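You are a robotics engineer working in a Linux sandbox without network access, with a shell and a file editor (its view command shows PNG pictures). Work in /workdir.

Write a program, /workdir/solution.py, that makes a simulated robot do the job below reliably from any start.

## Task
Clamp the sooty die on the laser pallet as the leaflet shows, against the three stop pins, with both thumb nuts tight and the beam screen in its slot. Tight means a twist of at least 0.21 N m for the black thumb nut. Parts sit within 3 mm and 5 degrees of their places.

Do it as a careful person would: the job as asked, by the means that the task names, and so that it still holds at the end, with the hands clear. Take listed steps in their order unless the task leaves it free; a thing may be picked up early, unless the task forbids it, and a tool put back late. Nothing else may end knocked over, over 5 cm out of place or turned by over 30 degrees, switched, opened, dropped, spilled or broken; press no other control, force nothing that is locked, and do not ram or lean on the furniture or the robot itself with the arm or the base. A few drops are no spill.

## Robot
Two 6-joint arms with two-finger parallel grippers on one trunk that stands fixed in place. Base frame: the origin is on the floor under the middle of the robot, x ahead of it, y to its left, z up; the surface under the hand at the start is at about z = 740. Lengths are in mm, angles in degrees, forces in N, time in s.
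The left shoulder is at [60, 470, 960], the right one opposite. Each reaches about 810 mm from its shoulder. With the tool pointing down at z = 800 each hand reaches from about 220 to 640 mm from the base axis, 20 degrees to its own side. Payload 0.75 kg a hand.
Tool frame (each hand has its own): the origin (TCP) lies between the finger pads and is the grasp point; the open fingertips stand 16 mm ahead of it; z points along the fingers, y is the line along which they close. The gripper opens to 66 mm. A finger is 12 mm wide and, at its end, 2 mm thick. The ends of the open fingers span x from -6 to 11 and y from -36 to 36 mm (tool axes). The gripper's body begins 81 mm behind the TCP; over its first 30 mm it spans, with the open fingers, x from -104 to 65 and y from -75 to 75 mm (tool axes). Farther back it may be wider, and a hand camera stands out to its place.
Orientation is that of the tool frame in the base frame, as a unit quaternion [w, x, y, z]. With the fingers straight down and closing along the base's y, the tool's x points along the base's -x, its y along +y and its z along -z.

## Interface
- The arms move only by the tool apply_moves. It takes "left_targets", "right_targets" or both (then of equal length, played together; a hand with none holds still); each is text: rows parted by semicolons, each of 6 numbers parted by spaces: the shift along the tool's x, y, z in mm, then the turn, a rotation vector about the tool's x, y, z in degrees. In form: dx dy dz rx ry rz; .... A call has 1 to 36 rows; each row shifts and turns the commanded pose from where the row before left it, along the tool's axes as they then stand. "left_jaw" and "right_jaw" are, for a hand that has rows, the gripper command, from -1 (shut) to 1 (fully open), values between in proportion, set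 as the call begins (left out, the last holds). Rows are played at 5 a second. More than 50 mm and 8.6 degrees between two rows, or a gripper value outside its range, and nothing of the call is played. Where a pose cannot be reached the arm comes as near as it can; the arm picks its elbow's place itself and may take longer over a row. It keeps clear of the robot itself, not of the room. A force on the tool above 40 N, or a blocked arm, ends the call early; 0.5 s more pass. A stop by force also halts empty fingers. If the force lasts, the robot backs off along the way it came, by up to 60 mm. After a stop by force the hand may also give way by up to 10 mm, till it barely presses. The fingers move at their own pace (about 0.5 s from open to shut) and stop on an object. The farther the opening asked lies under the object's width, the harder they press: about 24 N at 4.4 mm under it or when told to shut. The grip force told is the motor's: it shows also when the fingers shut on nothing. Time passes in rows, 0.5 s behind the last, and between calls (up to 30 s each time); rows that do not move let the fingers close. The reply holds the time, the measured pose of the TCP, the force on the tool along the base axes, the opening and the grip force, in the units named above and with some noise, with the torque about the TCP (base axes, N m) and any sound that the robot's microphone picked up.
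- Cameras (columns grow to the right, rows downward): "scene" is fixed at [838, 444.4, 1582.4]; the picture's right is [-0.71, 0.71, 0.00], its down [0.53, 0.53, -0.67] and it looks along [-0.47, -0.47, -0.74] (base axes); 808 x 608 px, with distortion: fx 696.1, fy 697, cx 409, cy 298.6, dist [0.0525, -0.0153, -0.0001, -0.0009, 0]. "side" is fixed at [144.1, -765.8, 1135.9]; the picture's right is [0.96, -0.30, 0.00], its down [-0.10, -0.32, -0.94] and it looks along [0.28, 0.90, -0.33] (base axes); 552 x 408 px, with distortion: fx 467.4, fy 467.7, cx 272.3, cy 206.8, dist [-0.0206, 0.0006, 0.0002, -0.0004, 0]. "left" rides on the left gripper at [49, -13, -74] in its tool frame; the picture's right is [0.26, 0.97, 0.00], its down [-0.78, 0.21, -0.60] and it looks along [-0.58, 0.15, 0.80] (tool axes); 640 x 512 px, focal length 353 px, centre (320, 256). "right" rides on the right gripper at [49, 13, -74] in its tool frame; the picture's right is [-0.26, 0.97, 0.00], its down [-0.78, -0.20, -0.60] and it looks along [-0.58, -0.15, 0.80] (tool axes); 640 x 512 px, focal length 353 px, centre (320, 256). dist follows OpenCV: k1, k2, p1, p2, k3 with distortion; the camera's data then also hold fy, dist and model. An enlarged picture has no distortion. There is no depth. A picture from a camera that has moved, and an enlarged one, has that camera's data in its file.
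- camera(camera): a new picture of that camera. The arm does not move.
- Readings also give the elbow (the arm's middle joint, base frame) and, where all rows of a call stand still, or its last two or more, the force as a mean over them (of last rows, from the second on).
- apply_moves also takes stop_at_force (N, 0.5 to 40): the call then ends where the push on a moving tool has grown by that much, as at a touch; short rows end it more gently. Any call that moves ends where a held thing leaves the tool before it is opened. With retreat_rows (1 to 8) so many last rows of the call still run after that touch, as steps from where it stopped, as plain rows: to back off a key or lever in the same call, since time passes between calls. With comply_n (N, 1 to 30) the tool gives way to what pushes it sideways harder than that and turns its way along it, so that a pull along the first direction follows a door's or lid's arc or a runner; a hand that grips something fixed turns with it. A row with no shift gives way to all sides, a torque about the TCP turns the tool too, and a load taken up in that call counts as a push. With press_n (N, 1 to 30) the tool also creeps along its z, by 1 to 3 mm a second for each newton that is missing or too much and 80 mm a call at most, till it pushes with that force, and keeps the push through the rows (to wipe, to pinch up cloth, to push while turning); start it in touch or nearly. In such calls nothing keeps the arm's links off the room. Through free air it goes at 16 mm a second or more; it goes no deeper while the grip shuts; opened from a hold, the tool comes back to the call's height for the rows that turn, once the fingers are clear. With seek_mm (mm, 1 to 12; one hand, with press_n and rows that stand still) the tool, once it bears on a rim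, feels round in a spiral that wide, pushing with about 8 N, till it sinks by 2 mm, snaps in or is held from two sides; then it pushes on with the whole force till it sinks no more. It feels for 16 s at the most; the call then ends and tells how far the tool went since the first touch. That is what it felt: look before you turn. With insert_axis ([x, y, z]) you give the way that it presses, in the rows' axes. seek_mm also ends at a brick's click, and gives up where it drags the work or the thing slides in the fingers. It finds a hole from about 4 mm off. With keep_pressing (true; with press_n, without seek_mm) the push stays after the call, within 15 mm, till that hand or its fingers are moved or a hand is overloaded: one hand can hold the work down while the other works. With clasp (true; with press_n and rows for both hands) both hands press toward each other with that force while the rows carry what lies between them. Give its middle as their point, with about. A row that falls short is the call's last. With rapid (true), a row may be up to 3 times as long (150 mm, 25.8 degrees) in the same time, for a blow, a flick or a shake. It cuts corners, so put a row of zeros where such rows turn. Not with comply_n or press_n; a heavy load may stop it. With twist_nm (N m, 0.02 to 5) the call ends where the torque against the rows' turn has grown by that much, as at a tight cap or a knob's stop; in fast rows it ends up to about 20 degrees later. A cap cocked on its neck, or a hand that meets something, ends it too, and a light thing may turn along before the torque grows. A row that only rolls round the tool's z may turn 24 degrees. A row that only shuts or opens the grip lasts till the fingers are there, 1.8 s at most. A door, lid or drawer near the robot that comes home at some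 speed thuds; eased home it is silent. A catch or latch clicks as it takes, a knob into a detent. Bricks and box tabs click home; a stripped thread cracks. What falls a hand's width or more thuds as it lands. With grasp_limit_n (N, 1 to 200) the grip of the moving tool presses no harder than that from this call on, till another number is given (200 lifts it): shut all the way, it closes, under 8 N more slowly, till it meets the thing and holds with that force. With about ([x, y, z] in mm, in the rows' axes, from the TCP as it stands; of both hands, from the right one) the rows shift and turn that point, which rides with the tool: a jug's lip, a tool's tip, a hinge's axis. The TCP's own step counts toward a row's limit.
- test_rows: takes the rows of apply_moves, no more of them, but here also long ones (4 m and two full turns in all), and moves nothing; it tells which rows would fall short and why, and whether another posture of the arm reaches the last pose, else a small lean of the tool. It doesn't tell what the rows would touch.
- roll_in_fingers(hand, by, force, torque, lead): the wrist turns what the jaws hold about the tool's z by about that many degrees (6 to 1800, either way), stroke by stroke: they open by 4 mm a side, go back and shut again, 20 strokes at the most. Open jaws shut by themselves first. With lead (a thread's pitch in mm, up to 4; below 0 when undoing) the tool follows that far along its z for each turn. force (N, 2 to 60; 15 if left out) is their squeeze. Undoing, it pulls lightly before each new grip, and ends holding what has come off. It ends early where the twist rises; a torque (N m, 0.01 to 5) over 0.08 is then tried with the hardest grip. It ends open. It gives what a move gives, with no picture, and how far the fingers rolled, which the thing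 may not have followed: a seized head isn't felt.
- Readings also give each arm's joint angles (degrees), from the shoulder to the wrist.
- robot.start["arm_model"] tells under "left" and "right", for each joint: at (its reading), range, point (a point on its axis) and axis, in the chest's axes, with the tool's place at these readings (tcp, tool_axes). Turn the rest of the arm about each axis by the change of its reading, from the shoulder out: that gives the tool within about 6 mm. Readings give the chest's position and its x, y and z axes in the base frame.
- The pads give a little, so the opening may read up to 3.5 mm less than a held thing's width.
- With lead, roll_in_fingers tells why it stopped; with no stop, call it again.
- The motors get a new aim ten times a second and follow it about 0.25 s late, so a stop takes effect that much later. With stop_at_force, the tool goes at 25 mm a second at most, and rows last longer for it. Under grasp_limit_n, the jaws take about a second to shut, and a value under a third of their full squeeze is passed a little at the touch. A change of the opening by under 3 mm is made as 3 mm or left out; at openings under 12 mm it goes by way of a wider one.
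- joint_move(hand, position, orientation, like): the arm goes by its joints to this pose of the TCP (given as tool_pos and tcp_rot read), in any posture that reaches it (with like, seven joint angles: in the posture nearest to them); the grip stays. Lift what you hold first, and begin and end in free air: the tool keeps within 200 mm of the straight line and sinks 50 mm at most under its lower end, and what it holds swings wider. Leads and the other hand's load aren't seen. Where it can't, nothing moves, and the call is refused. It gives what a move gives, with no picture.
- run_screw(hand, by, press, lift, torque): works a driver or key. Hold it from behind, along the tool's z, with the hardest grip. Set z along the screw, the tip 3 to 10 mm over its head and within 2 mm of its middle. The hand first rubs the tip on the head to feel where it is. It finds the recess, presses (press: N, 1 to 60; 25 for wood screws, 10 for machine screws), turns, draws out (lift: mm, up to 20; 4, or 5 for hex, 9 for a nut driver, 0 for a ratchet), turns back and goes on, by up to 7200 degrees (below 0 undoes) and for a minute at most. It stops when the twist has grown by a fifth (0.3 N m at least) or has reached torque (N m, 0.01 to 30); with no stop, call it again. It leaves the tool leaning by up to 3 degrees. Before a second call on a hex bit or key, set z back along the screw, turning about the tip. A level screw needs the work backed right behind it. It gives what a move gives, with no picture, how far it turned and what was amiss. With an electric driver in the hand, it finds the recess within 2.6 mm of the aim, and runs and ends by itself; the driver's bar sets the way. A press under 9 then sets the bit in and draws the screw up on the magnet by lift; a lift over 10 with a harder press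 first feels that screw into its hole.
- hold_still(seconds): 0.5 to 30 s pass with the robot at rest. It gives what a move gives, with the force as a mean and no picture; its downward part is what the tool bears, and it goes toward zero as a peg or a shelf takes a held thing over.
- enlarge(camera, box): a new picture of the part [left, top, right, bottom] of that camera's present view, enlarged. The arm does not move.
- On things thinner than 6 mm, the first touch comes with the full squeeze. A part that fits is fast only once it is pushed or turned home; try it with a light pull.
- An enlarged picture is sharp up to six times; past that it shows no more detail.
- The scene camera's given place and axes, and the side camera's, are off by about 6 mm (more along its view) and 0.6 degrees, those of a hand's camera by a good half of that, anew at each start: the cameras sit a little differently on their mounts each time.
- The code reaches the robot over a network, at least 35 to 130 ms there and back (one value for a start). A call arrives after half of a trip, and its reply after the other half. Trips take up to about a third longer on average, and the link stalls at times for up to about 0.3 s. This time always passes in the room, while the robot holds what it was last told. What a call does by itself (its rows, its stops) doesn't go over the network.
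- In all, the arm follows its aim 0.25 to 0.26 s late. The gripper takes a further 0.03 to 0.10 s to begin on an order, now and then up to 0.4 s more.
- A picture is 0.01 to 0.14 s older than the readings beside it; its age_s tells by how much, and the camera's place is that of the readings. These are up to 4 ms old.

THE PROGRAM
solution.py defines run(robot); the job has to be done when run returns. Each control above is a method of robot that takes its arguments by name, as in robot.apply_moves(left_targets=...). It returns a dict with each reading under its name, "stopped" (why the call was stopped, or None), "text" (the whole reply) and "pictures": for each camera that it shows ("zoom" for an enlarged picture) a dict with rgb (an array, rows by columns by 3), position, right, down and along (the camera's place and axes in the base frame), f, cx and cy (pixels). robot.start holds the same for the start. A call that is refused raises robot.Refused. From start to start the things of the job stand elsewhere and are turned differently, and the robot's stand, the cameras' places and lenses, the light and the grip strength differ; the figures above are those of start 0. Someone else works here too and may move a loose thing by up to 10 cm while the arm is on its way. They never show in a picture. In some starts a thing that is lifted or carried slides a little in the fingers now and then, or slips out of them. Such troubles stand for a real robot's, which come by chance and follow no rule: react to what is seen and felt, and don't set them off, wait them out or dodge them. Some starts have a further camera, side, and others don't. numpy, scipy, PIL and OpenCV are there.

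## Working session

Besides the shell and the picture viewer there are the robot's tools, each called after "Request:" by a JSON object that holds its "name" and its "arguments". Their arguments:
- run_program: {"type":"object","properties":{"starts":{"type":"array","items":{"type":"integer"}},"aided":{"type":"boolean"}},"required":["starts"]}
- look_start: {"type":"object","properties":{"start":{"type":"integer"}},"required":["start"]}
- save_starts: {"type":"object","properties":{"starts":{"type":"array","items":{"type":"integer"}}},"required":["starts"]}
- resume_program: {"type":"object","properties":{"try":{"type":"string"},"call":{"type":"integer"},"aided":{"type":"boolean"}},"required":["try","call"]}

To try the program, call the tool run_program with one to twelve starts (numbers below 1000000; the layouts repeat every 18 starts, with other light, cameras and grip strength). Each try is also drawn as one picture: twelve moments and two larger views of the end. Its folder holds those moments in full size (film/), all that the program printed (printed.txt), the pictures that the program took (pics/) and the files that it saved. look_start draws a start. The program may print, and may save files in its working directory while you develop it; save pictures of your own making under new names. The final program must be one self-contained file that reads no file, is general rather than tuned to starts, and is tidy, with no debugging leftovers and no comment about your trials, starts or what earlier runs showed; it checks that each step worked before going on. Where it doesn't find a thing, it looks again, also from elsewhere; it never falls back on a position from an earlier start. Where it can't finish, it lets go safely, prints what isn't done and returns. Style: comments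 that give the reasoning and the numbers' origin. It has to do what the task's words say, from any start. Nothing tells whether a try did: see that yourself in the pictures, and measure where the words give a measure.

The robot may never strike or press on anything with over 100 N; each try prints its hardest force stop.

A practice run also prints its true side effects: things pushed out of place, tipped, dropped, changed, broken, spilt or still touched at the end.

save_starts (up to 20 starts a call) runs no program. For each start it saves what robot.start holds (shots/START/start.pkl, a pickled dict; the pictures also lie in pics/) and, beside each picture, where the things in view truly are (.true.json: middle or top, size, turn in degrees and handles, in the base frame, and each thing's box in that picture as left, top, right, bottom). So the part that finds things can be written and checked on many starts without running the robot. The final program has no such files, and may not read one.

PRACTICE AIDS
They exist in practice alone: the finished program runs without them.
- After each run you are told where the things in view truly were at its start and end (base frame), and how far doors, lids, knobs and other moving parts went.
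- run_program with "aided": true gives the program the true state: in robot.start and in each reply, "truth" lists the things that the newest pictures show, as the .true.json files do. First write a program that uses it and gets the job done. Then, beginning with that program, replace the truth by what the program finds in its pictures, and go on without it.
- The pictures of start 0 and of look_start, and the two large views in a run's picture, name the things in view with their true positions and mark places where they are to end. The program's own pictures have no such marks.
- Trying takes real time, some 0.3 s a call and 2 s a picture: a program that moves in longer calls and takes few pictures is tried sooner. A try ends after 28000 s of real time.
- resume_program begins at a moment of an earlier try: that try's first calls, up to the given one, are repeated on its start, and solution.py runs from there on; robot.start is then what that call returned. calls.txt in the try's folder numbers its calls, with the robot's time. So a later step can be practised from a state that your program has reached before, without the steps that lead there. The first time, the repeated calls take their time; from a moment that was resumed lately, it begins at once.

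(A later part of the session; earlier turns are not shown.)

```bash
cd /workdir; for s in 24 29; do grep -E "rest bar|TROUBLE" runs/018_start$s/notes.txt | grep -v -E " (snap|LOOK) " | cut -c1-170 | head -60; echo; done; grep -E "die|TROUBLE" runs/018_start21/notes.txt | grep -v -E " (snap|LOOK|fit) " | cut -c1-170 | head -12;  grep -E "die|TROUBLE" runs/018_start33/notes.txt | grep -v -E " (LOOK|fit) " | cut -c1-170 | head -30
```

```text
  151   19 candidate rest bar 0.75 0.92 198 [-60.33 265.81 -11.03] [ 0. -0.  1.]
  197   26 candidate rest bar 0.76 0.91 175 [ -4.47 296.3   -9.87] [ 0.07 -0.02  1.  ]
  527   68 MOVE left rest bar 1.95 the rest bar at (0, 24) on the pallet [-60.33 265.81  -9.62] [  13.28   25.26  114.5    11.38   42.27 -102.04] [ 46.24  45.28  72.07 -1
  540   70 fit rest bar 0.86 204 [-0.29  0.78 -0.12  0.28 -1.27  0.04] [-61.15 265.68  -9.74]
  540   70 fit rest bar 0.83 152 [-4.75 -0.73 -7.15 -0.5   2.92 -0.58] [-60.51 261.01 -16.77]
  540   70 measure rest bar 0.86 204 [-0.29  0.78 -0.12  0.28 -1.27  0.04] [-61.15 265.68  -9.74]
  547   71 fit rest bar 0.87 206 [-0.15  0.24  0.16  0.03 -0.79 -0.1 ] [-61.41 265.57  -9.46]
  549   71 fit rest bar 0.86 188 [ 0.14  0.31  0.42  0.13 -1.04 -0.02] [-61.43 265.87  -9.2 ]
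  549   71 measure rest bar 0.87 206 [-0.15  0.24  0.16  0.03 -0.79 -0.1 ] [-61.41 265.57  -9.46]
  563   72 fit rest bar 0.90 53 [-0.33 -0.15 -0.33  0.8   1.05 -0.52] [-0.59 23.82 43.64]
  563   72 fit rest bar 0.97 58 [ 0.23  0.15 -1.38  1.04 -0.8  -0.42] [-0.03 24.13 42.59]
  564   72 fit rest bar 0.98 61 [ 0.57  0.32 -2.03  0.97 -0.59 -0.33] [ 0.31 24.29 41.94]
  564   72 measure rest bar 0.90 53 [-0.33 -0.15 -0.33  0.8   1.05 -0.52] [-0.59 23.82 43.64]
  600   74 fit rest bar 0.71 134 [-0.47 -0.03 -0.21  1.11 -0.22  0.22] [-0.47 23.97  5.29]
  601   74 fit rest bar 0.75 141 [-0.32 -0.15 -0.38  1.63 -0.36  0.53] [-0.32 23.85  5.12]
  601   74 measure rest bar 0.71 134 [-0.47 -0.03 -0.21  1.11 -0.22  0.22] [-0.47 23.97  5.29]
  601   74 PLACED rest bar the rest bar at (0, 24) on the pallet [-0.47 -0.03 -0.21  1.11 -0.22  0.22]
  601   75 MOVE left rest bar 0.74 the rest bar at (0, -24) on the pallet [ -4.47 296.3   -9.13] [  10.1    34.23   97.73    8.1    54.55 -101.14] [ 48.49  55.85  51.85 -
  609   76 fit rest bar 0.60 145 [-0.3  -0.22 -0.17 -1.79 -2.32  0.12] [ -4.33 295.97  -9.31]
  610   76 fit rest bar 0.83 144 [-3.99 -1.47 -7.47 -0.48  2.91 -0.57] [ -4.34 292.25 -16.7 ]
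  610   76 measure rest bar 0.83 144 [-3.99 -1.47 -7.47 -0.48  2.91 -0.57] [ -4.34 292.25 -16.7 ]
  610   76 TROUBLE the rest bar lies otherwise than thought
  616   77 MOVE left rest bar 0.82 the rest bar at (0, -24) on the pallet [ -4.34 292.25 -16.7 ] [ 17.79  34.71  97.62 -12.85  53.73  98.82] [ 48.51  55.48  52.01 -11.98 
  624   77 fit rest bar 0.67 114 [ 7.12  2.43  0.89  0.42 -0.18  0.99] [ -5.25 299.74 -15.99]
  625   78 fit rest bar 0.91 180 [ 4.32  0.9   5.13 -5.21 -0.68  0.55] [ -3.99 296.83 -11.73]
  625   78 measure rest bar 0.91 180 [ 4.32  0.9   5.13 -5.21 -0.68  0.55] [ -3.99 296.83 -11.73]
  626   79 TROUBLE the rest bar lies otherwise than thought
  631   79 MOVE left rest bar 1.21 the rest bar at (0, -24) on the pallet [ -3.99 296.83  -9.62] [ 17.58  32.21 101.68 -17.56  49.19 103.15] [ 47.88  57.33  48.92 -11.82 
  641   80 fit rest bar 0.91 180 [ 0.16  0.05 -1.37 -0.78  0.29 -0.35] [ -4.01 296.99 -10.99]
  642   80 fit rest bar 0.90 178 [ 0.14  0.05 -1.98 -1.28  2.13 -0.18] [ -4.01 296.97 -11.6 ]
  642   80 measure rest bar 0.91 180 [ 0.16  0.05 -1.37 -0.78  0.29 -0.35] [ -4.01 296.99 -10.99]
  647   81 fit rest bar 0.91 195 [-0.59 -0.43  0.15  0.11  0.74  0.25] [ -3.71 296.33  -9.47]
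  647   81 fit rest bar 0.89 207 [-0.61 -0.44  0.17  0.09  0.77  0.26] [ -3.7  296.31  -9.45]
  647   81 measure rest bar 0.91 195 [-0.59 -0.43  0.15  0.11  0.74  0.25] [ -3.71 296.33  -9.47]
  663   82 fit rest bar 0.79 119 [-0.07  0.68 -1.11  0.9  -1.75  0.42] [  0.88 -22.4   39.2 ]
  663   82 fit rest bar 0.91 132 [-0.02  0.74 -1.43  0.73 -2.62  0.39] [  0.93 -22.34  38.89]
  665   83 fit rest bar 0.90 131 [-0.02  0.78 -1.43  0.7  -2.64  0.55] [  0.93 -22.3   38.89]
  665   83 measure rest bar 0.79 119 [-0.07  0.68 -1.11  0.9  -1.75  0.42] [  0.88 -22.4   39.2 ]
  696   84 fit rest bar 0.73 145 [-0.3  -0.04  0.12  0.67  1.62 -1.37] [ -0.3  -24.04   5.62]
  698   85 fit rest bar 0.76 151 [-0.27 -0.09  0.03  0.82  1.71 -1.49] [ -0.27 -24.09   5.53]
  698   85 measure rest bar 0.73 145 [-0.3  -0.04  0.12  0.67  1.62 -1.37] [ -0.3  -24.04   5.62]
  699   85 PLACED rest bar the rest bar at (0, -24) on the pallet [-0.3  -0.04  0.12  0.67  1.62 -1.37]
  945  115 TROUBLE the heel post is not seen in the fingers

  143   18 candidate rest bar 0.78 0.89 168 [-101.94  270.11   -9.56] [0.04 0.   1.  ]
  363   58 candidate rest bar 0.63 0.87 197 [-110.27  357.82  -21.87] [-0.   -0.01  1.  ]
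  607   90 MOVE left rest bar 3.24 the rest bar at (0, 24) on the pallet [-110.27  357.82  -21.62] [ 16.68  21.24 126.15  -1.6   30.28 -11.74] [  47.55   56.12   50.79   
  619   91 fit rest bar 0.84 117 [-0.23  1.05 -0.4   0.23 -0.12 -0.34] [-110.53  356.77  -22.02]
  619   91 fit rest bar 0.95 203 [-1.51  0.57 -4.68  1.82  2.94 -0.08] [-109.17  356.65  -26.3 ]
  619   91 measure rest bar 0.95 203 [-1.51  0.57 -4.68  1.82  2.94 -0.08] [-109.17  356.65  -26.3 ]
  620   92 TROUBLE the rest bar lies otherwise than thought
  624   92 MOVE left rest bar 3.63 the rest bar at (0, 24) on the pallet [-101.94  270.11   -9.62] [  26.15   27.33  110.31    3.63   49.14 -159.84] [ 49.78  50.89  61.1 
  634   93 fit rest bar 0.93 262 [-0.39  0.35  0.65  0.12 -0.53  0.05] [-102.33  270.46   -8.97]
  635   93 fit rest bar 0.90 256 [-0.38  0.35  0.56  0.1   0.23  0.04] [-102.32  270.46   -9.06]
  635   93 measure rest bar 0.93 262 [-0.39  0.35  0.65  0.12 -0.53  0.05] [-102.33  270.46   -8.97]
  642   94 fit rest bar 0.92 266 [ 0.13 -0.04  0.55  0.05 -0.15 -0.04] [-102.2   270.43   -9.07]
  643   94 fit rest bar 0.94 271 [ 0.18 -0.03  0.61  0.04 -0.16 -0.04] [-102.15  270.44   -9.01]
  643   94 measure rest bar 0.92 266 [ 0.13 -0.04  0.55  0.05 -0.15 -0.04] [-102.2   270.43   -9.07]
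  658   95 fit rest bar 0.88 84 [0.76 0.67 0.26 0.74 0.69 0.05] [ 0.81 24.71 41.07]
  659   95 fit rest bar 0.89 85 [ 1.26  0.81 -0.58  0.23 -1.15 -0.4 ] [ 1.31 24.84 40.24]
  659   96 fit rest bar 0.88 84 [ 1.29  0.82 -0.62  0.26 -1.16 -0.4 ] [ 1.34 24.85 40.2 ]
  659   96 measure rest bar 0.88 84 [0.76 0.67 0.26 0.74 0.69 0.05] [ 0.81 24.71 41.07]
  694   97 fit rest bar 0.74 141 [-0.4  -0.02 -0.21  0.99 -0.44 -0.16] [-0.4  23.98  5.29]
  696   98 fit rest bar 0.76 144 [-0.31 -0.11 -0.33  1.17 -0.55 -0.01] [-0.31 23.89  5.17]
  696   98 measure rest bar 0.74 141 [-0.4  -0.02 -0.21  0.99 -0.44 -0.16] [-0.4  23.98  5.29]
  696   98 PLACED rest bar the rest bar at (0, 24) on the pallet [-0.4  -0.02 -0.21  0.99 -0.44 -0.16]
  708  102 MOVE left rest bar 7.37 the rest bar at (0, -24) on the pallet [-109.17  356.65  -26.3 ] [ 16.3   24.44 121.38  -1.03  38.96 167.18] [ 52.8   61.93  39.86 -10.
  721  103 fit rest bar 0.77 156 [ 3.77  1.49 -0.85 -1.05 -0.22  0.48] [-113.18  356.91  -27.3 ]
  722  103 fit rest bar 0.78 216 [ 4.97  0.98 -0.43 -3.79 -4.33 -0.04] [-114.04  357.91  -26.96]
  722  103 measure rest bar 0.78 216 [ 4.97  0.98 -0.43 -3.79 -4.33 -0.04] [-114.04  357.91  -26.96]
  723  104 TROUBLE the rest bar lies otherwise than thought
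  736  108 MOVE left rest bar 6.59 the rest bar at (0, -24) on the pallet [-110.77  357.12  -21.62] [ 14.28  14.6  140.74   5.99  12.63 -21.08] [ 52.8   61.97  39.79 -10.
  745  110 fit rest bar 0.97 194 [-1.73  0.02 -1.23 -0.12 -0.68 -0.11] [-109.22  356.35  -22.85]
  746  110 fit rest bar 0.98 194 [-1.78  0.01 -1.56 -0.04  0.7  -0.18] [-109.17  356.34  -23.18]
  746  110 measure rest bar 0.97 194 [-1.73  0.02 -1.23 -0.12 -0.68 -0.11] [-109.22  356.35  -22.85]
  753  111 fit rest bar 0.91 262 [ 0.33 -0.25 -0.69 -0.37 -0.18 -0.02] [-109.41  356.72  -22.31]
  754  111 fit rest bar 0.90 258 [ 0.28 -0.26 -0.74 -0.38 -0.17 -0.02] [-109.37  356.71  -22.36]
  754  111 measure rest bar 0.91 262 [ 0.33 -0.25 -0.69 -0.37 -0.18 -0.02] [-109.41  356.72  -22.31]
  769  112 fit rest bar 0.94 81 [ 0.56 -0.23  0.22  0.57 -0.93 -0.58] [  1.18 -23.7   45.48]
  770  112 fit rest bar 0.93 92 [ 0.13 -0.32  0.92  1.5   0.88  0.1 ] [  0.76 -23.79  46.19]
  771  113 fit rest bar 0.93 84 [ 0.13 -0.32  0.93  1.53  0.9   0.11] [  0.75 -23.79  46.2 ]
  771  113 measure rest bar 0.94 81 [ 0.56 -0.23  0.22  0.57 -0.93 -0.58] [  1.18 -23.7   45.48]
  801  114 fit rest bar 0.89 174 [-0.49 -0.   -0.31  2.2  -0.48  0.69] [ -0.49 -24.     5.19]
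  803  115 fit rest bar 0.89 174 [-0.48  0.01 -0.33  2.34 -0.52  0.75] [ -0.48 -23.99   5.17]
  803  115 measure rest bar 0.89 174 [-0.49 -0.   -0.31  2.2  -0.48  0.69] [ -0.49 -24.     5.19]
  803  115 PLACED rest bar the rest bar at (0, -24) on the pallet [-0.49 -0.   -0.31  2.2  -0.48  0.69]

  282   43 candidate die 0.84 1.00 451 [ -30.01 -228.43  -10.58] [-0.01  0.   -1.  ]
  653   83 MOVE right die 36.29 the die at (-124, -160) on the pallet [ -30.01 -228.43  -11.18] [  26.41   36.42  116.33   90.26   41.26 -142.35] [ 46.8   25.28 122.17  8
  667   83 measure die 1.00 175 [-0.08 -0.22 -0.42 -0.   -0.19  0.05] [ -30.24 -228.51  -10.76]
  667   84 TROUBLE the die lies otherwise than thought
  676   87 MOVE right die 7.04 the die at (-124, -10) on the pallet [ -30.2  -228.85  -11.18] [ 47.98  41.55  84.41  -8.61  59.79 -37.06] [  68.94   54.55   58.41   -7.75
  686   88 measure die 0.99 524 [ 0.39  0.09  1.09 -0.33  0.21 -0.19] [ -30.29 -228.46  -10.09]
  698   89 measure die 0.98 513 [ 0.16  0.09  0.89 -0.13  0.05  0.04] [ -30.38 -228.3   -10.29]
  714   91 measure die 0.85 443 [ 0.34 -0.63 -0.17  0.04  0.02 -0.15] [-125.9    -9.35    9.72]
  748   93 measure die 0.95 504 [-0.78 -0.57  1.53 -0.5  -0.09 -0.34] [-123.61   -9.12   -9.65]
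  748   93 PLACED die None [ 0.78  0.57  1.53  0.5   0.09 -0.34]
  749   94 MOVE left die 0.91 the die at (1, 1) on the pallet [-123.61   -9.12  -11.18] [ 57.36  37.77  90.67   4.17  53.08 -95.22] [ 44.79  45.55  67.4    3.87  68.72 13
  772   95 measure die 0.81 425 [-0.08 -0.49  0.31  0.32 -1.03 -0.34] [-123.78   -8.65  -10.87]
  280   45 candidate die 0.82 0.87 479 [ -47.87 -215.81  -10.85] [0.01 0.01 1.  ]
  672   91 MOVE right die 8.40 the die at (-201, -80) on the pallet [ -47.87 -215.81  -11.18] [ 34.3   47.31  72.55  11.23  58.36 111.09] [ 57.81  45.79  78.13   7.38  49
  686   92 measure die 0.99 522 [-0.19  0.45  1.16  0.27 -0.2   0.1 ] [ -48.28 -216.08  -10.02]
  686   92 snap 43 die
  693   93 measure die 0.94 478 [ 0.07 -0.22  0.58  0.18  0.02  0.03] [ -48.08 -215.97  -10.6 ]
  693   93 snap 44 die
  712   95 measure die 0.87 430 [-0.94  0.34  0.09  0.07 -0.08 -0.12] [-197.59  -77.85   -3.82]
  712   95 snap 45 die
  734   97 measure die 0.92 483 [-0.23  2.26  0.57  0.03 -0.41 -0.45] [-198.74  -79.77  -22.61]
  734   97 snap 46 die
  734   97 PLACED die None [ 0.23 -2.26  0.57 -0.03  0.41 -0.45]
  735   97 MOVE left die 2.48 the die at (1, 1) on the pallet [-198.74  -79.77  -23.18] [ 56.11  44.25  83.94  16.73  39.52 -47.74] [ 34.72  56.81  48.15  16.17  67.36 -6
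  749   99 measure die 0.97 403 [ 0.22 -0.89  0.44 -0.12 -0.16  0.3 ] [-199.63  -79.98  -22.74]
  749   99 snap 47 die
  757  100 measure die 0.24 134 [ 1.24  1.27  4.54 -1.67  1.92  0.15] [-198.37  -81.23  -18.64]
  757  101 snap 48 die
  757  101 TROUBLE the die is not where it was
  782  107 candidate die 0.74 0.93 657 [-194.5   -16.2   -23.61] [ 0.01 -0.    1.  ]
  784  107 MOVE left die 3.27 the die at (1, 1) on the pallet [-194.5   -16.2   -23.18] [ 51.18  37.1   98.63  22.21  33.54 -57.67] [ 34.77  56.55  48.64  16.16  67.09 -6
  798  109 measure die 0.93 395 [-0.91  0.06  0.5   0.18  0.08 -0.36] [-194.56  -17.11  -22.68]
  798  109 snap 51 die
  806  110 measure die 0.73 413 [-0.4   0.05 -0.04 -0.05  0.11  0.04] [-194.61  -17.51  -23.22]
  806  110 snap 52 die
  821  113 measure die 0.82 455 [-0.26  0.   -0.26  0.06 -0.21 -0.06] [ 2.39 -0.88 57.27]
  821  113 snap 53 die
  856  114 measure die 0.92 422 [ 0.69  1.31  0.03 -0.08 -0.13 -0.26] [ 1.91 -0.09 25.03]
  856  114 snap 54 die
  856  114 PLACED die the die at (1, 1) on the pallet [-0.69 -1.31  0.03  0.08  0.13 -0.26]
 1271  160 TROUBLE the left arm was stopped: stopped in row 8 (left hand): the held thing left the tool; the commanded pose is now the measured one
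 2804  220 measure die 0.83 448 [ 0.92 -0.24 -1.01 -0.27  0.25  0.28] [ 1.67 -1.01 24.02]
```

```bash
cd /workdir && wc -l src/* && cat src/00_head* src/01_note* src/10_geom*
```

```text
     9 src/00_head.py
    40 src/01_note.py
   235 src/10_geom.py
   292 src/20_view.py
   212 src/25_kit.py
   117 src/30_chain.py
   157 src/35_site.py
   198 src/40_arm.py
   128 src/45_hand.py
    85 src/50_find.py
   227 src/60_plan.py
   342 src/70_work.py
   183 src/80_job.py
  2225 total
import copy
import functools
import itertools

import cv2
import numpy as np
from scipy.spatial import ConvexHull
from scipy.spatial.transform import Rotation

import time as _time
np.set_printoptions(precision=2, suppress=True, linewidth=200)
_T0 = _time.time()
cv2.setNumThreads(1)
def note(*a):
    with open('notes.txt', 'a') as f:
        print('%5.0f %4.0f' % (_time.time() - _T0, _time.process_time()), *[('%.2f' % x if isinstance(x, (float, np.floating)) else x) for x in a], file=f)
def snap(name, view, items, others=()):
    im = view.rgb[:, :, ::-1].copy()
    for sh, T in items:
        pts, n = visible_edges(view, sh, T, others)
        if len(pts):
            px = view.project(pts); o, _ = edge_peaks(view, px, n, 3)
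            for u, g in zip(px, np.abs(o).min(1) < 1):
                cv2.circle(im, tuple(np.rint(u).astype(int).tolist()), 1, (0, 255, 0) if g else (255, 0, 255), -1)
    snap.n = getattr(snap, 'n', 0) + 1
    cv2.imwrite('s%03d_%s.jpg' % (snap.n, name.replace(' ', '_')), im); note('snap', snap.n, name)
import pickle as _pickle, io as _io
class Counting:
    def __init__(s, robot, n=0): s.r, s.n, s.start, s.Refused = robot, n, robot.start, robot.Refused
    def __getattr__(s, k):
        f = getattr(s.r, k)
        def g(**a):
            out = f(**a); s.n += 1; s.t = out.get('t', getattr(s, '_t', 0)); s._t = s.t; return out
        return g
    _t = 0
def _named():
    d = {k: v for k, v in globals().items() if isinstance(v, (Kind, Shape)) or isinstance(v, type) and v.__module__ == Kind.__module__}
    d.update({'SEAT%d' % i: x for i, x in enumerate(SEATS)}); return d
def checkpoint(job):
    names = {id(v): k for k, v in _named().items()}; robot = job.hands[0].robot; names[id(robot)] = 'robot'
    class P(_pickle.Pickler):
        def persistent_id(s, o): return names.get(id(o))
    with open('state%04d.pkl' % robot.n, 'wb') as f: P(f, 2).dump(job)
    note('CHECKPOINT', robot.n, robot._t)
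def restore(data, robot):
    names = dict(_named(), robot=Counting(robot))
    class U(_pickle.Unpickler):
        def persistent_load(s, k): return names[k]
    return U(_io.BytesIO(data)).load()
# ---------------------------------------------------------------------------
# Poses. Lengths are in mm, angles in degrees; a pose is a 4 x 4 matrix.
# ---------------------------------------------------------------------------

DEG = np.pi / 180
UP = np.array([0.0, 0.0, 1.0])


def rot_x(a):
    c, s = np.cos(a * DEG), np.sin(a * DEG)
    return np.array([[1, 0, 0], [0, c, -s], [0, s, c]])


def rot_y(a):
    c, s = np.cos(a * DEG), np.sin(a * DEG)
    return np.array([[c, 0, s], [0, 1, 0], [-s, 0, c]])


def rot_z(a):
    c, s = np.cos(a * DEG), np.sin(a * DEG)
    return np.array([[c, -s, 0], [s, c, 0], [0, 0, 1]])


def rot_vec(v):
    return cv2.Rodrigues(np.asarray(v, float) * DEG)[0]


def vec_rot(R):
    return Rotation.from_matrix(R).as_rotvec() / DEG


def pose(R=None, p=(0, 0, 0)):
    T = np.eye(4)
    if R is not None:
        T[:3, :3] = R
    T[:3, 3] = p
    return T


def shift(x=0.0, y=0.0, z=0.0):
    return pose(None, (x, y, z))


def inv(T):
    return pose(T[:3, :3].T, -T[:3, :3].T @ T[:3, 3])


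def apply(T, points):
    """The points moved by the pose T; with a stack of poses, by each of them."""
    if T.ndim > 2:
        return points @ np.swapaxes(T[..., :3, :3], -1, -2) + T[..., None, :3, 3]
    return np.asarray(points, float) @ T[:3, :3].T + T[:3, 3]


def step_between(A, B):
    """The shift and the rotation vector, in A's axes, that lead from A to B."""
    d = inv(A) @ B
    return np.r_[d[:3, 3], vec_rot(d[:3, :3])]


def stepped(A, step):
    return A @ pose(rot_vec(step[3:]), step[:3])


def turned_about(R, point):
    return pose(R, point - R @ point)


def norm(v):
    return np.sqrt(np.einsum("...i,...i", v, v, dtype=float))


def unit(v):
    return np.asarray(v, float) / np.maximum(norm(v), 1e-9)[..., None]


def angle_between(a, b):
    return np.arccos(np.clip(unit(a) @ unit(b), -1, 1)) / DEG


def pointing_down(azimuth, tilt=0.0, roll=0.0):
    """A tool that leans out towards azimuth by tilt; at roll 0 its camera looks that way too."""
    return rot_z(azimuth) @ rot_y(-tilt) @ rot_z(roll) @ rot_y(180)


def heading(v):
    return np.arctan2(v[1], v[0]) / DEG


def wrap(a, period=360):
    return (a + period / 2) % period - period / 2


def shortest_turn(a, b):
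    """The least rotation that takes the direction a to the direction b."""
    axis = np.cross(a, b)
    if norm(axis) < 1e-8:
        axis = np.cross(a, (0.6, 0.48, 0.64))
    return rot_vec(unit(axis) * angle_between(a, b))


# ---------------------------------------------------------------------------
# Shapes: convex solids, which hide things and can be hit, and the edges that
# a camera can see on them.
# ---------------------------------------------------------------------------

class Solid:
    """A convex body, kept as the planes n.x <= d and a ball round it."""

    def __init__(self, corners):
        corners = np.asarray(corners, float)
        planes = np.unique(ConvexHull(corners).equations.round(5), axis=0)
        self.n, self.d = planes[:, :3], -planes[:, 3]
        self.corners = corners
        self.middle = (corners.min(0) + corners.max(0)) / 2
        self.radius = norm(corners - self.middle).max()

    def distance(self, points):
        """Signed distance; near corners it errs on the small, safe side."""
        return (points @ self.n.T - self.d).max(-1)

    def skin(self, spacing):
        """The corners, and points about that far apart all over the faces."""
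        points = []
        for triangle in self.corners[ConvexHull(self.corners).simplices]:
            n = int(2 * norm(triangle - np.roll(triangle, 1, 0)).max() / spacing) + 1
            points.append(np.array([(i, j, n - i - j) for i in range(n + 1) for j in range(n + 1 - i)]) @ triangle / n)
        points = np.vstack(points)
        return np.vstack([self.corners, points[np.unique(np.rint(points / spacing), axis=0, return_index=True)[1]]])

    def hides(self, points, eye, grow):
        """Which points lie in or behind the body, grown by so many mm, as seen from eye."""
        ray, to_middle = points - eye, self.middle - eye
        reach = self.radius + 2 * max(grow, 0)
        hidden = ray @ to_middle > norm(ray) * np.sqrt(max(to_middle @ to_middle - reach ** 2, 0))
        hidden |= to_middle @ to_middle < reach ** 2
        if hidden.any():
            rate = self.n @ ray[hidden].T
            rate[rate == 0] = 1e-9
            t = (self.d + grow - self.n @ eye)[:, None] / rate
            hidden[hidden] = np.where(rate < 0, t, 0).max(0, initial=0) < np.where(rate > 0, t, 1).min(0, initial=1)
        return hidden


def box_corners(low, high):
    return np.array(list(itertools.product(*zip(low, high))), float)


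class Shape:
    def __init__(self, pitch=1.0):
        self.pitch = pitch      # spacing of the edge points
        self.solids = []
        self.walls = []         # round walls, whose outline depends on the view
        self.edges = np.zeros((0, 4, 3))   # point, tangent, normals of both faces

    def _add(self, *columns):
        self.edges = np.vstack([self.edges, np.stack(np.broadcast_arrays(*columns), 1)])

    def line(self, a, b, face_a=UP, face_b=UP):
        a, b = np.array(a, float), np.array(b, float)
        n = max(int(norm(b - a) / self.pitch), 2)
        u = np.linspace(0, 1, n + 2)[1:-1, None]
        self._add(a + u * (b - a), unit(b - a), np.array(face_a, float), np.array(face_b, float))
        return self

    def circle(self, centre, radius, face_a=(0, 1), face_b=(0, 1)):
        """The faces' normals are given as (outward, upward)."""
        a = np.linspace(0, 2 * np.pi, max(int(7 * radius / min(self.pitch, 1)), 16), endpoint=False)
        out = np.c_[np.cos(a), np.sin(a), 0 * a]
        self._add(centre + radius * out, np.cross(UP, out),
                  face_a[0] * out + face_a[1] * UP, face_b[0] * out + face_b[1] * UP)
        return self

    def rectangle(self, low, high, z):
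        c = [(low[0], low[1], z), (high[0], low[1], z), (high[0], high[1], z), (low[0], high[1], z)]
        for i in range(4):
            self.line(c[i - 1], c[i])
        return self

    def block(self, low, high):
        self.solids.append(Solid(box_corners(low, high)))
        return self

    def box(self, low, high, rounding=0.0):
        """A box and its twelve edges. A rounded edge is seen 0.3 of its radius inside."""
        ends, axes = np.array([low, high], float), np.eye(3)
        for k in range(3):
            i, j = (k + 1) % 3, (k + 2) % 3
            for u, v in itertools.product((0, 1), repeat=2):
                a, b = ends.copy()
                a[i] = b[i] = ends[u, i] - (2 * u - 1) * 0.3 * rounding
                a[j] = b[j] = ends[v, j] - (2 * v - 1) * 0.3 * rounding
                self.line(a, b, axes[i] * (2 * u - 1), axes[j] * (2 * v - 1))
        return self.block(ends[0] + 0.3 * rounding, ends[1] - 0.3 * rounding)

    def lathe(self, profile, at=(0, 0, 0)):
        """A convex body of revolution; profile is its (radius, z) from the foot up."""
        profile, at = np.array(profile, float), np.array(at, float)
        slope = unit(np.diff(profile, axis=0))
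        faces = [(0, -1)] + [(dz, -dr) for dr, dz in slope] + [(0, 1)]
        for k, (r, z) in enumerate(profile):
            self.circle(at + z * UP, r, faces[k], faces[k + 1])
        for (r0, z0), (r1, z1) in zip(profile, profile[1:]):
            if r0 == r1:
                self.walls.append((at, r0, z0, z1))
        a = np.linspace(0, 2 * np.pi, 16, endpoint=False)
        self.solids.append(Solid(np.vstack([at + np.c_[r * np.cos(a), r * np.sin(a), 0 * a + z]
                                            for r, z in profile])))
        return self

    def hides(self, points, eye, grow):
        hidden = np.zeros(len(points), bool)
        for solid in self.solids:
            hidden |= solid.hides(points, eye, grow)
        return hidden

    def distance(self, points):
        return np.min([solid.distance(points) for solid in self.solids], axis=0)

    def outline(self, eye):
        """The edge points that are seen from eye, and their tangents, in the shape's frame."""
        sight = unit(eye - self.edges[:, 0])
        facing = np.maximum(*np.einsum("ni,nfi->fn", sight, self.edges[:, 2:]))
        points, tangents = [self.edges[facing > 0.05, 0]], [self.edges[facing > 0.05, 1]]
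        for at, r, z0, z1 in self.walls:
            off = (eye - at)[:2]
            if norm(off) > 1.5 * r:
                z = np.linspace(z0, z1, int((z1 - z0) / min(self.pitch, 1)) + 3)[1:-1]
                for side in (-1, 1):
                    a = np.arctan2(off[1], off[0]) + side * np.arccos(r / norm(off))
                    points.append(at + np.c_[0 * z + r * np.cos(a), 0 * z + r * np.sin(a), z])
                    tangents.append(np.tile(UP, (len(z), 1)))
        points, tangents = np.vstack(points), np.vstack(tangents)
        seen = ~self.hides(points, eye, -0.12)
        return points[seen], tangents[seen]
```

```bash
cd /workdir && cat src/70_work*
```

```text
# ---------------------------------------------------------------------------
# Handling parts. Each step is measured in the hand's own pictures, against the
# part or the pallet, so that the arm's model has to be right only over centimetres.
# ---------------------------------------------------------------------------

PINCH = np.array([PAD, 0, 12])      # amid the pads, in the tool's frame
# Where to aim, in turn, if a part catches on a rim: the holes take it from about 1 mm off.
NUDGES = [(0, 0), (0, 0), (0.7, 0.7), (-0.7, -0.7), (1.2, -1.2), (-1.2, 1.2)]
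# A nut's twist as it reads, in N m. Running free, that is under 0.1, mostly the wrist's friction.
# Tight is the task's 0.21, that friction, and the reading's noise; the pads slip at about 0.5.
FREE, SNUG, TIGHT = 0.15, 0.18, 0.35
TURN_STEP = 7.5     # degrees in a row; the robot allows 8.6
FEELING_STEP = 3.0  # degrees; once the nut bears on its strap, they add 0.02 N m
FLATS = 45          # degrees from flat to flat of its rim; on the corners between, the pads hold half as much


def between_pads(hold):
    """A plate's pose in the tool's frame, with its middle plane put midway between the pads."""
    across = hold[:3, 1]
    return pose(shortest_turn(across, across * (0, 1, 0)) @ hold[:3, :3], hold[:3, 3] * (1, 0, 1))


class Worker(Hand):
    def measure(self, part, doubts, pivot=None):
        """Fit a part to an enlarged picture of where it is thought to be. Gives fit and picture.

        A rounded edge shows as two lines, so one picture tells a part's distance only to a few
        millimetres. Of the doubts, the narrowest first, a wider one has to fit clearly better.
        """
        zoom = self.look(part.place[:3, 3], 2 * norm(part.kind.half) + 18)
        best = Fit(part.place)
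        for doubt in doubts:
            fit = locate([zoom], part.kind.shape, part.place, doubt, self.hiding(part), pivot)
            note("fit", part.kind.name, fit.share, fit.count, step_between(part.place, fit.pose), fit.pose[:3, 3])
            if not best.good or fit.merit > 1.25 * best.merit:
                best = fit
        note("measure", part.kind.name, best.share, best.count, step_between(part.place, best.pose), best.pose[:3, 3])
        snap(part.kind.name, zoom, [(part.kind.shape, best.pose)], self.hiding(part))
        return best, zoom

    def hiding(self, part=None):
        return self.site.covers(self, part) + [(FIXTURE, np.eye(4))]

    def over(self, T):
        """A pose over T at which the hand can open wide, higher than a post that was moved there."""
        heights, points = self.site.heights(self), apply(T, self.cloud())
        rise = max(45, 38 - points[:, 2].min())
        while heights.gap(points + rise * UP, 9) < 6 and rise < 150:
            rise += 5
        return shift(z=rise) @ T

    def roomy_opening(self, T, part, width):
        """The widest of some openings at which the fingers have room at T."""
        heights = self.site.heights(self, part)
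        for opening in np.minimum(width + np.array([20, 14]), FULL_OPENING):
            wide, narrow = (heights.gap(apply(T, finger_points(o)), 3) for o in (opening, width + PLAY))
            if wide > min(narrow, 3) - 0.3:
                return opening
        return width + PLAY

    def holding(self, width):
        """The pads give, so the opening reads up to 3.5 mm less than the width between them."""
        return max(width - 5, 2.5) < self.opening < width + 2

    def find_again(self, part, expected, view=None):
        """The part's pose as this hand sees it, alike to the expected one. With a wide view, it
        may also turn out to lie the other way round."""
        kind, far = part.kind, 3 if view else 1.5
        fit, zoom = self.measure(part, [(far, far, 0.6, 0.8, 0.8, far + 1), (3, 3, 3, 4, 4, 5)], shift(*part.place[:3, 3]))
        if view and not part.holder:
            other = confirm(view, zoom, kind, [part.pose], self.hiding(part))
            fit = other if other.good and (other.merit > 1.15 * fit.merit or not fit.good) else fit
        if not fit.good:
            if not part.holder:
                self.site.lose(part)
            raise Trouble(f"the {kind.name} is not where it was")
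        T = kind.nearest_alike(kind.levelled(fit.pose), expected)
        if not part.holder:
            part.seen_at(fit.pose)
            if any(np.greater(kind.difference(expected, T), (4, 7))):
                raise Trouble(f"the {kind.name} lies otherwise than thought")
        return T

    def pick(self, part, grasp, expected):
        self.travel(self.over(expected @ grasp.tool), FULL_OPENING)
        self.reset_aim()
        seen = self.find_again(part, expected, self.take_view())
        T = seen @ grasp.tool
        opening = self.roomy_opening(T, part, grasp.width)
        self.glide(shift(z=32) @ T, 15, opening=opening)
        self.settle(shift(z=32) @ T, PINCH, 1.5, 3, 1.5, 3)
        self.glide(T, 7)
        # Someone may have moved it meanwhile; and from here it is seen against the fingers.
        seen = self.find_again(part, seen)
        self.settle(seen @ grasp.tool, PINCH, 1.0, 1.2, 1.5, 4)
        self.grip(0)
        note("shut", self.opening, self.force)
        if not self.holding(grasp.width):
            self.grip(opening)
            raise Trouble(f"the fingers did not get the {part.kind.name}")
        if part.holder:
            part.holder.let_go()
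        self.part, self.hold, self.width, part.holder = part, inv(self.tool) @ seen, grasp.width, self
        self.load = WEIGHTS.get(part.kind, 0.0)
        # Slowly out of a ring, the rails or a hole.
        self.glide(shift(z=24) @ self.tool, 6, rest=False, learn=False)

    def watch(self, part):
        """Measure a long part from the side: from over its end neither its height nor its pitch shows."""
        if self.watching is not part:
            middle = part.place[:3, 3]
            off = wrap(heading(part.place[:3, 1]) - self.outward(middle), 180)
            swing = off - np.clip(off, -20, 20) + self.site.chance.uniform(-8, 8)
            self.look_from(middle * (1, 1, 0.5), 230, 35, facing=self.outward(middle) + swing)
            self.watching = part
        self.take_view(PALLET)
        # Pocket, slot or pads fix where it is across its length.
        pivot = pose(part.place[:3, :3], apply(part.holder.tool, PINCH)) if part.holder else None
        return self.measure(part, [(2, 0.1, 2.5, 0.7, 4, 0.7), (8, 0.2, 8, 1, 16, 1)], pivot)[0]

    def check_hold(self):
        """See how the part sits in the fingers: it can slide along the pads and swing between them."""
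        part = self.part
        doubts = [(0.5, 1.5, 0.5, 2, 0.8, 2), (2.5, 1.5, 2.5, 2, 5, 2), (6, 1.5, 8, 3, 20, 3)]
        if part.kind is SCREEN:
            # This hand's camera sees the screen edge on, so it tells only what the other can't.
            self.hold = between_pads(self.hold)
            watched, doubts = self.site.other(self).watch(part), [(0.1, 1, 0.1, 1, 0.1, 1.5)]
            if not watched.good:
                return False
            self.hold = between_pads(inv(self.tool) @ watched.pose)
        fit, _ = self.measure(part, doubts, self.tool @ shift(*PINCH))
        if fit.good:
            self.hold = inv(self.tool) @ fit.pose
        return fit.good or part.kind is SCREEN

    def hover(self, seat, S):
        """The tool's pose with the part well over its place S, and over that place's neighbours."""
        gap = self.site.heights(self, self.part).gap(apply(S, self.part.kind.skin), 5)
        return shift(z=max(seat.entry + 18, 6 - gap)) @ S @ inv(self.hold)

    def lower(self, seat, S):
        """Lower the part to S step by step. Tells if it got there."""
        T = S @ inv(self.hold)
        if seat.kind is SCREEN:
            # The nearer to the pads it is touched, the less it swings in them.
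            seat = min(seat, seat.mirrored(), key=lambda option: norm(option.lead - T[:3, 3]))
        lead = apply(inv(T), seat.lead)
        first, *steps = (motion @ T for motion in seat.way_in())
        if seat.rock.any():
            # The raised end comes down wide of the pin beside it.
            self.glide(shift(*-2.5 * seat.aside, 7) @ first, 8, rest=False, learn=False)
        self.glide(first, 8)
        self.settle(first, lead, 0.6 if seat.entry else 1.5, 1.5, 0.7, 5)
        for step in steps:
            self.follow([self.joints_for(step)], rest=False, learn=False)
            height, wished = (apply(E, lead)[2] - seat.lead[2] for E in (self.tool, step))
            note("down", wished, apply(self.tool, lead) - seat.lead, self.force)
            # In free air the arm trails by 3 mm at most; 5.5 mm press with about 3 N.
            if height - wished > 5.6 or wished < -2 and height < 1:
                break
        # The lowest rim that a part can catch on is that of a pocket, 5 mm up.
        return height < 2.8 or not seat.entry

    def let_go(self):
        """Open, and go straight up."""
        part = self.part
        opening = self.roomy_opening(self.tool, part, self.width)
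        part.pose, part.holder, self.part, self.load = part.place, None, None, 0.0
        self.follow([self.q], learn=False)
        self.grip(opening)
        T = self.tool
        self.glide(shift(z=24) @ T, 6, rest=False, learn=False)
        self.glide(self.over(T), 12)

    def put_in(self, seat, S):
        """Bring the held part down into the seat, at S or a pose alike. Gives that pose."""
        part, kind = self.part, self.part.kind
        self.travel(self.hover(seat, S))
        for nudge in NUDGES:
            self.take_view(PALLET if seat in SEATS else FIXTURE)
            if not self.check_hold() and seat.entry:
                raise Trouble(f"the {kind.name} is not seen in the fingers")
            meant = self.true_pose(self.joints_for(self.hover(seat, S))) @ self.hold
            if seat.entry and kind.difference(meant, part.place)[1] > 5:
                # It has swung in the fingers: the hand has to stand otherwise, if there is room for that.
                grasp = Grasp(inv(self.hold), self.width)
                cost, poses = reach_costs(self, self.site.heights(self, part), kind, seat.pose, [grasp])
                if np.isinf(cost[0]):
                    raise Trouble(f"the {kind.name} has slid in the fingers")
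                S = poses[0]
                self.travel(self.hover(seat, S))
                self.take_view(PALLET)
            S = kind.nearest_alike(S, part.place)
            if self.lower(seat, shift(*nudge) @ S):
                return S
            self.glide(shift(z=seat.entry + 6) @ self.tool, 6, rest=False, learn=False)
            self.glide(self.hover(seat, S), 8)
        raise Trouble(f"{seat} does not go in")

    def set_down(self, seat, S):
        part, kind, site = self.part, self.part.kind, self.site
        S = self.put_in(seat, S)
        self.let_go()
        part.pose = S
        self.grip(FULL_OPENING)
        if seat.rock.any():
            fit = (site.other(self) if kind is SCREEN else self).watch(part)
        else:
            self.take_view(PALLET if seat in SEATS else FIXTURE)
            fit, _ = self.measure(part, [(1.5, 1.5, 0.6, 1.5, 1.5, 2), (3, 3, 4, 5, 5, 5)], shift(*S[:3, 3]))
        if not fit.good:
            site.lose(part)
            raise Trouble(f"the {kind.name} is not where it was set down")
        site.record(part, fit.pose)
        note("PLACED", kind.name, part.seat, step_between(seat.pose, kind.nearest_alike(fit.pose, seat.pose)))
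        # The pallet is not fastened, and creeps by fractions of a millimetre when it is worked on.
        for hand in site.hands:
            hand.spread[6:8, 6:8] += 0.3 ** 2 * np.eye(2)

    def carry_out(self, move):
        note("MOVE", self.side, move.part.kind.name, move.cost, move.seat, move.start[:3, 3], self.joints_for(move.start @ move.grasp.tool), self.joints_for(move.end @ move.grasp.tool))
        other = self.site.other(self)
        if not other.part:
            other.park()
        if not self.part:
            self.pick(move.part, move.grasp, move.start)
        other.park()
        if move.seat:
            self.set_down(move.seat, move.end)
        else:
            self.travel(move.end @ inv(self.hold))
            self.take_view()
            if not self.check_hold():
                raise Trouble(f"the {move.part.kind.name} is not seen in the fingers")
            self.settle(move.end @ inv(self.hold), PINCH, 1.5, 2, 1.5, 3)
            other.park()

    def recover(self):
        """After a trouble: note a part that is gone from the fingers, and get a known command."""
        if self.part:
            self.grip(0)
            if not self.holding(self.width):
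                self.site.lose(self.part)
                self.part.holder, self.part, self.load = None, None, 0.0
        self.parked = self.parked and self.aim_known
        if not (self.part and self.aim_known):
            self.park()

    def sweep(self, nut):
        """The longest turn that this hand can give a nut in one stroke, as tool poses round its middle."""
        heights, best = self.site.heights(self, nut, alone=True), []
        home = shift(*nut.pose[:2, 3], NUT_HOME)
        for lean in (0, 10, 20, 30, 40):
            # Clockwise from above; the tips reach just under the rim's middle.
            tools = np.array([pose(pointing_down(self.outward(home[:3, 3]) + a, lean), (0, 0, lean / 12 - 0.5))
                              @ shift(-PAD, 0, -16) for a in np.arange(120, -121, -TURN_STEP)])
            free = (strain(self.joints_for(home @ tools)) < 1.2) & (room_costs(heights, home @ tools, 36) < 2.5)
            for is_free, run in itertools.groupby(range(len(tools)), key=lambda k: free[k]):
                run = tools[list(run)]
                if is_free and len(run) > len(best) + 1:
                    best = run
        return best

    @property
    def twist(self):
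        """The torque against turning a nut down, by the wrist's last joint, which has the least friction."""
        return self.forward(self.q)[:3, 2] @ self.reply[self.side + "_torque"] / self.tool[2, 2]

    def turn_nut(self, at, angle, span, wanted, twists):
        """Turn the gripped nut on from angle, as far as span; at gives the tool's pose for an angle.

        Gives the angle reached, and whether the twist is as wanted. twists collects the readings.
        """
        narrowest = self.opening
        while angle < span - 2:
            # A stop on torque comes some 10 degrees late: it ends the free run, and short steps do the rest.
            running = max(twists[-5:]) < FREE
            angles = np.arange(span, angle + 1, -TURN_STEP)[::-1] if running else [angle + FEELING_STEP]
            path = np.array([self.joints_for(at(a)) for a in angles])
            try:
                self.follow(path, rest=False, learn=False, **({"twist_nm": FREE} if running else {}))
            except Trouble:
                angle = angles[norm(path - self.q).argmin()]
                note("turn stop", angle, self.twist, self.reply["stopped"][:70])
                twists.append(FREE)
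                continue
            angle, narrowest = angles[-1], min(narrowest, self.opening)
            twists.append(self.twist)
            note("turn", angle, self.twist, self.opening, apply(self.tool, PINCH) - apply(at(angle), PINCH), self.force)
            # Pads that are forced apart are sliding onto the rim's corners: they can give no more.
            slipping = self.opening > narrowest + 0.8
            if np.mean(twists[-2:]) > wanted or slipping and max(twists[-4:]) > wanted - 0.05:
                return angle, True
            if not self.holding(NUT_WIDTH) or norm(apply(self.tool, PINCH) - apply(at(angle), PINCH)) > 3.5:
                break
        return angle, False

    def stroke(self, nut, sweep, start, wanted, twists):
        """Grip the nut start degrees into the sweep, turn it, let go and come back to its next flats.

        Gives the angle of those, and whether the twist is as wanted.
        """
        fit, _ = self.measure(nut, [(1, 1, 2.5, 1.5, 1.5, 1)])
        if not fit.good or norm(fit.pose[:2, 3] - nut.pose[:2, 3]) > 1.5:
            self.take_view(PALLET)
            fit, _ = self.measure(nut, [(1, 1, 2.5, 1.5, 1.5, 1)])
        middle, span = (fit.pose if fit.good else nut.pose)[:3, 3], (len(sweep) - 1) * TURN_STEP

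        def at(angle):
            return pose(rot_z(-angle), middle - (angle - start) / 360 * THREAD_PITCH * UP) @ sweep[0]

        self.glide(at(start), 8)
        self.settle(at(start), PINCH, 1.2, 1.2, 1.5, 3)
        self.grip(0)
        if not self.holding(NUT_WIDTH):
            self.grip(44)
            raise Trouble("the fingers did not get the thumb nut")
        end, reached = self.turn_nut(at, start, span, wanted, twists)
        note("stroke", start, end, reached, middle[2])
        nut.pose = shift(*nut.seat.pose[:2, 3], max(middle[2] - (end - start) / 360 * THREAD_PITCH, NUT_HOME))
        self.grip(44)
        self.reset_aim()
        again = end % FLATS if span > FLATS + 10 else 0
        self.follow([self.joints_for(at(a)) for a in np.arange(again, end + 1, TURN_STEP)[::-1]])
        return again, reached

    def screw_down(self, nut, sweep, wanted):
        """Run the nut down till it takes the wanted twist. Tells if it got there."""
        self.site.other(self).park()
        self.travel(self.over(shift(*nut.pose[:3, 3]) @ sweep[0]), FULL_OPENING)
        self.take_view(PALLET)
        self.grip(44)
        start, twists = 0, [FREE]
        # The thread takes 6.4 turns; a hand that slips on the rim needs more.
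        for _ in range(int(10 * 360 / max((len(sweep) - 1) * TURN_STEP - FLATS, 30)) + 4):
            start, reached = self.stroke(nut, sweep, start, wanted, twists)
            turns_left = (nut.pose[2, 3] - NUT_HOME) / THREAD_PITCH
            # A picture gives the height to 2 mm; a twist farther up than that is not from the strap.
            if reached and turns_left < 2.5 or wanted == SNUG and turns_left < 1:
                return True
        return False
```

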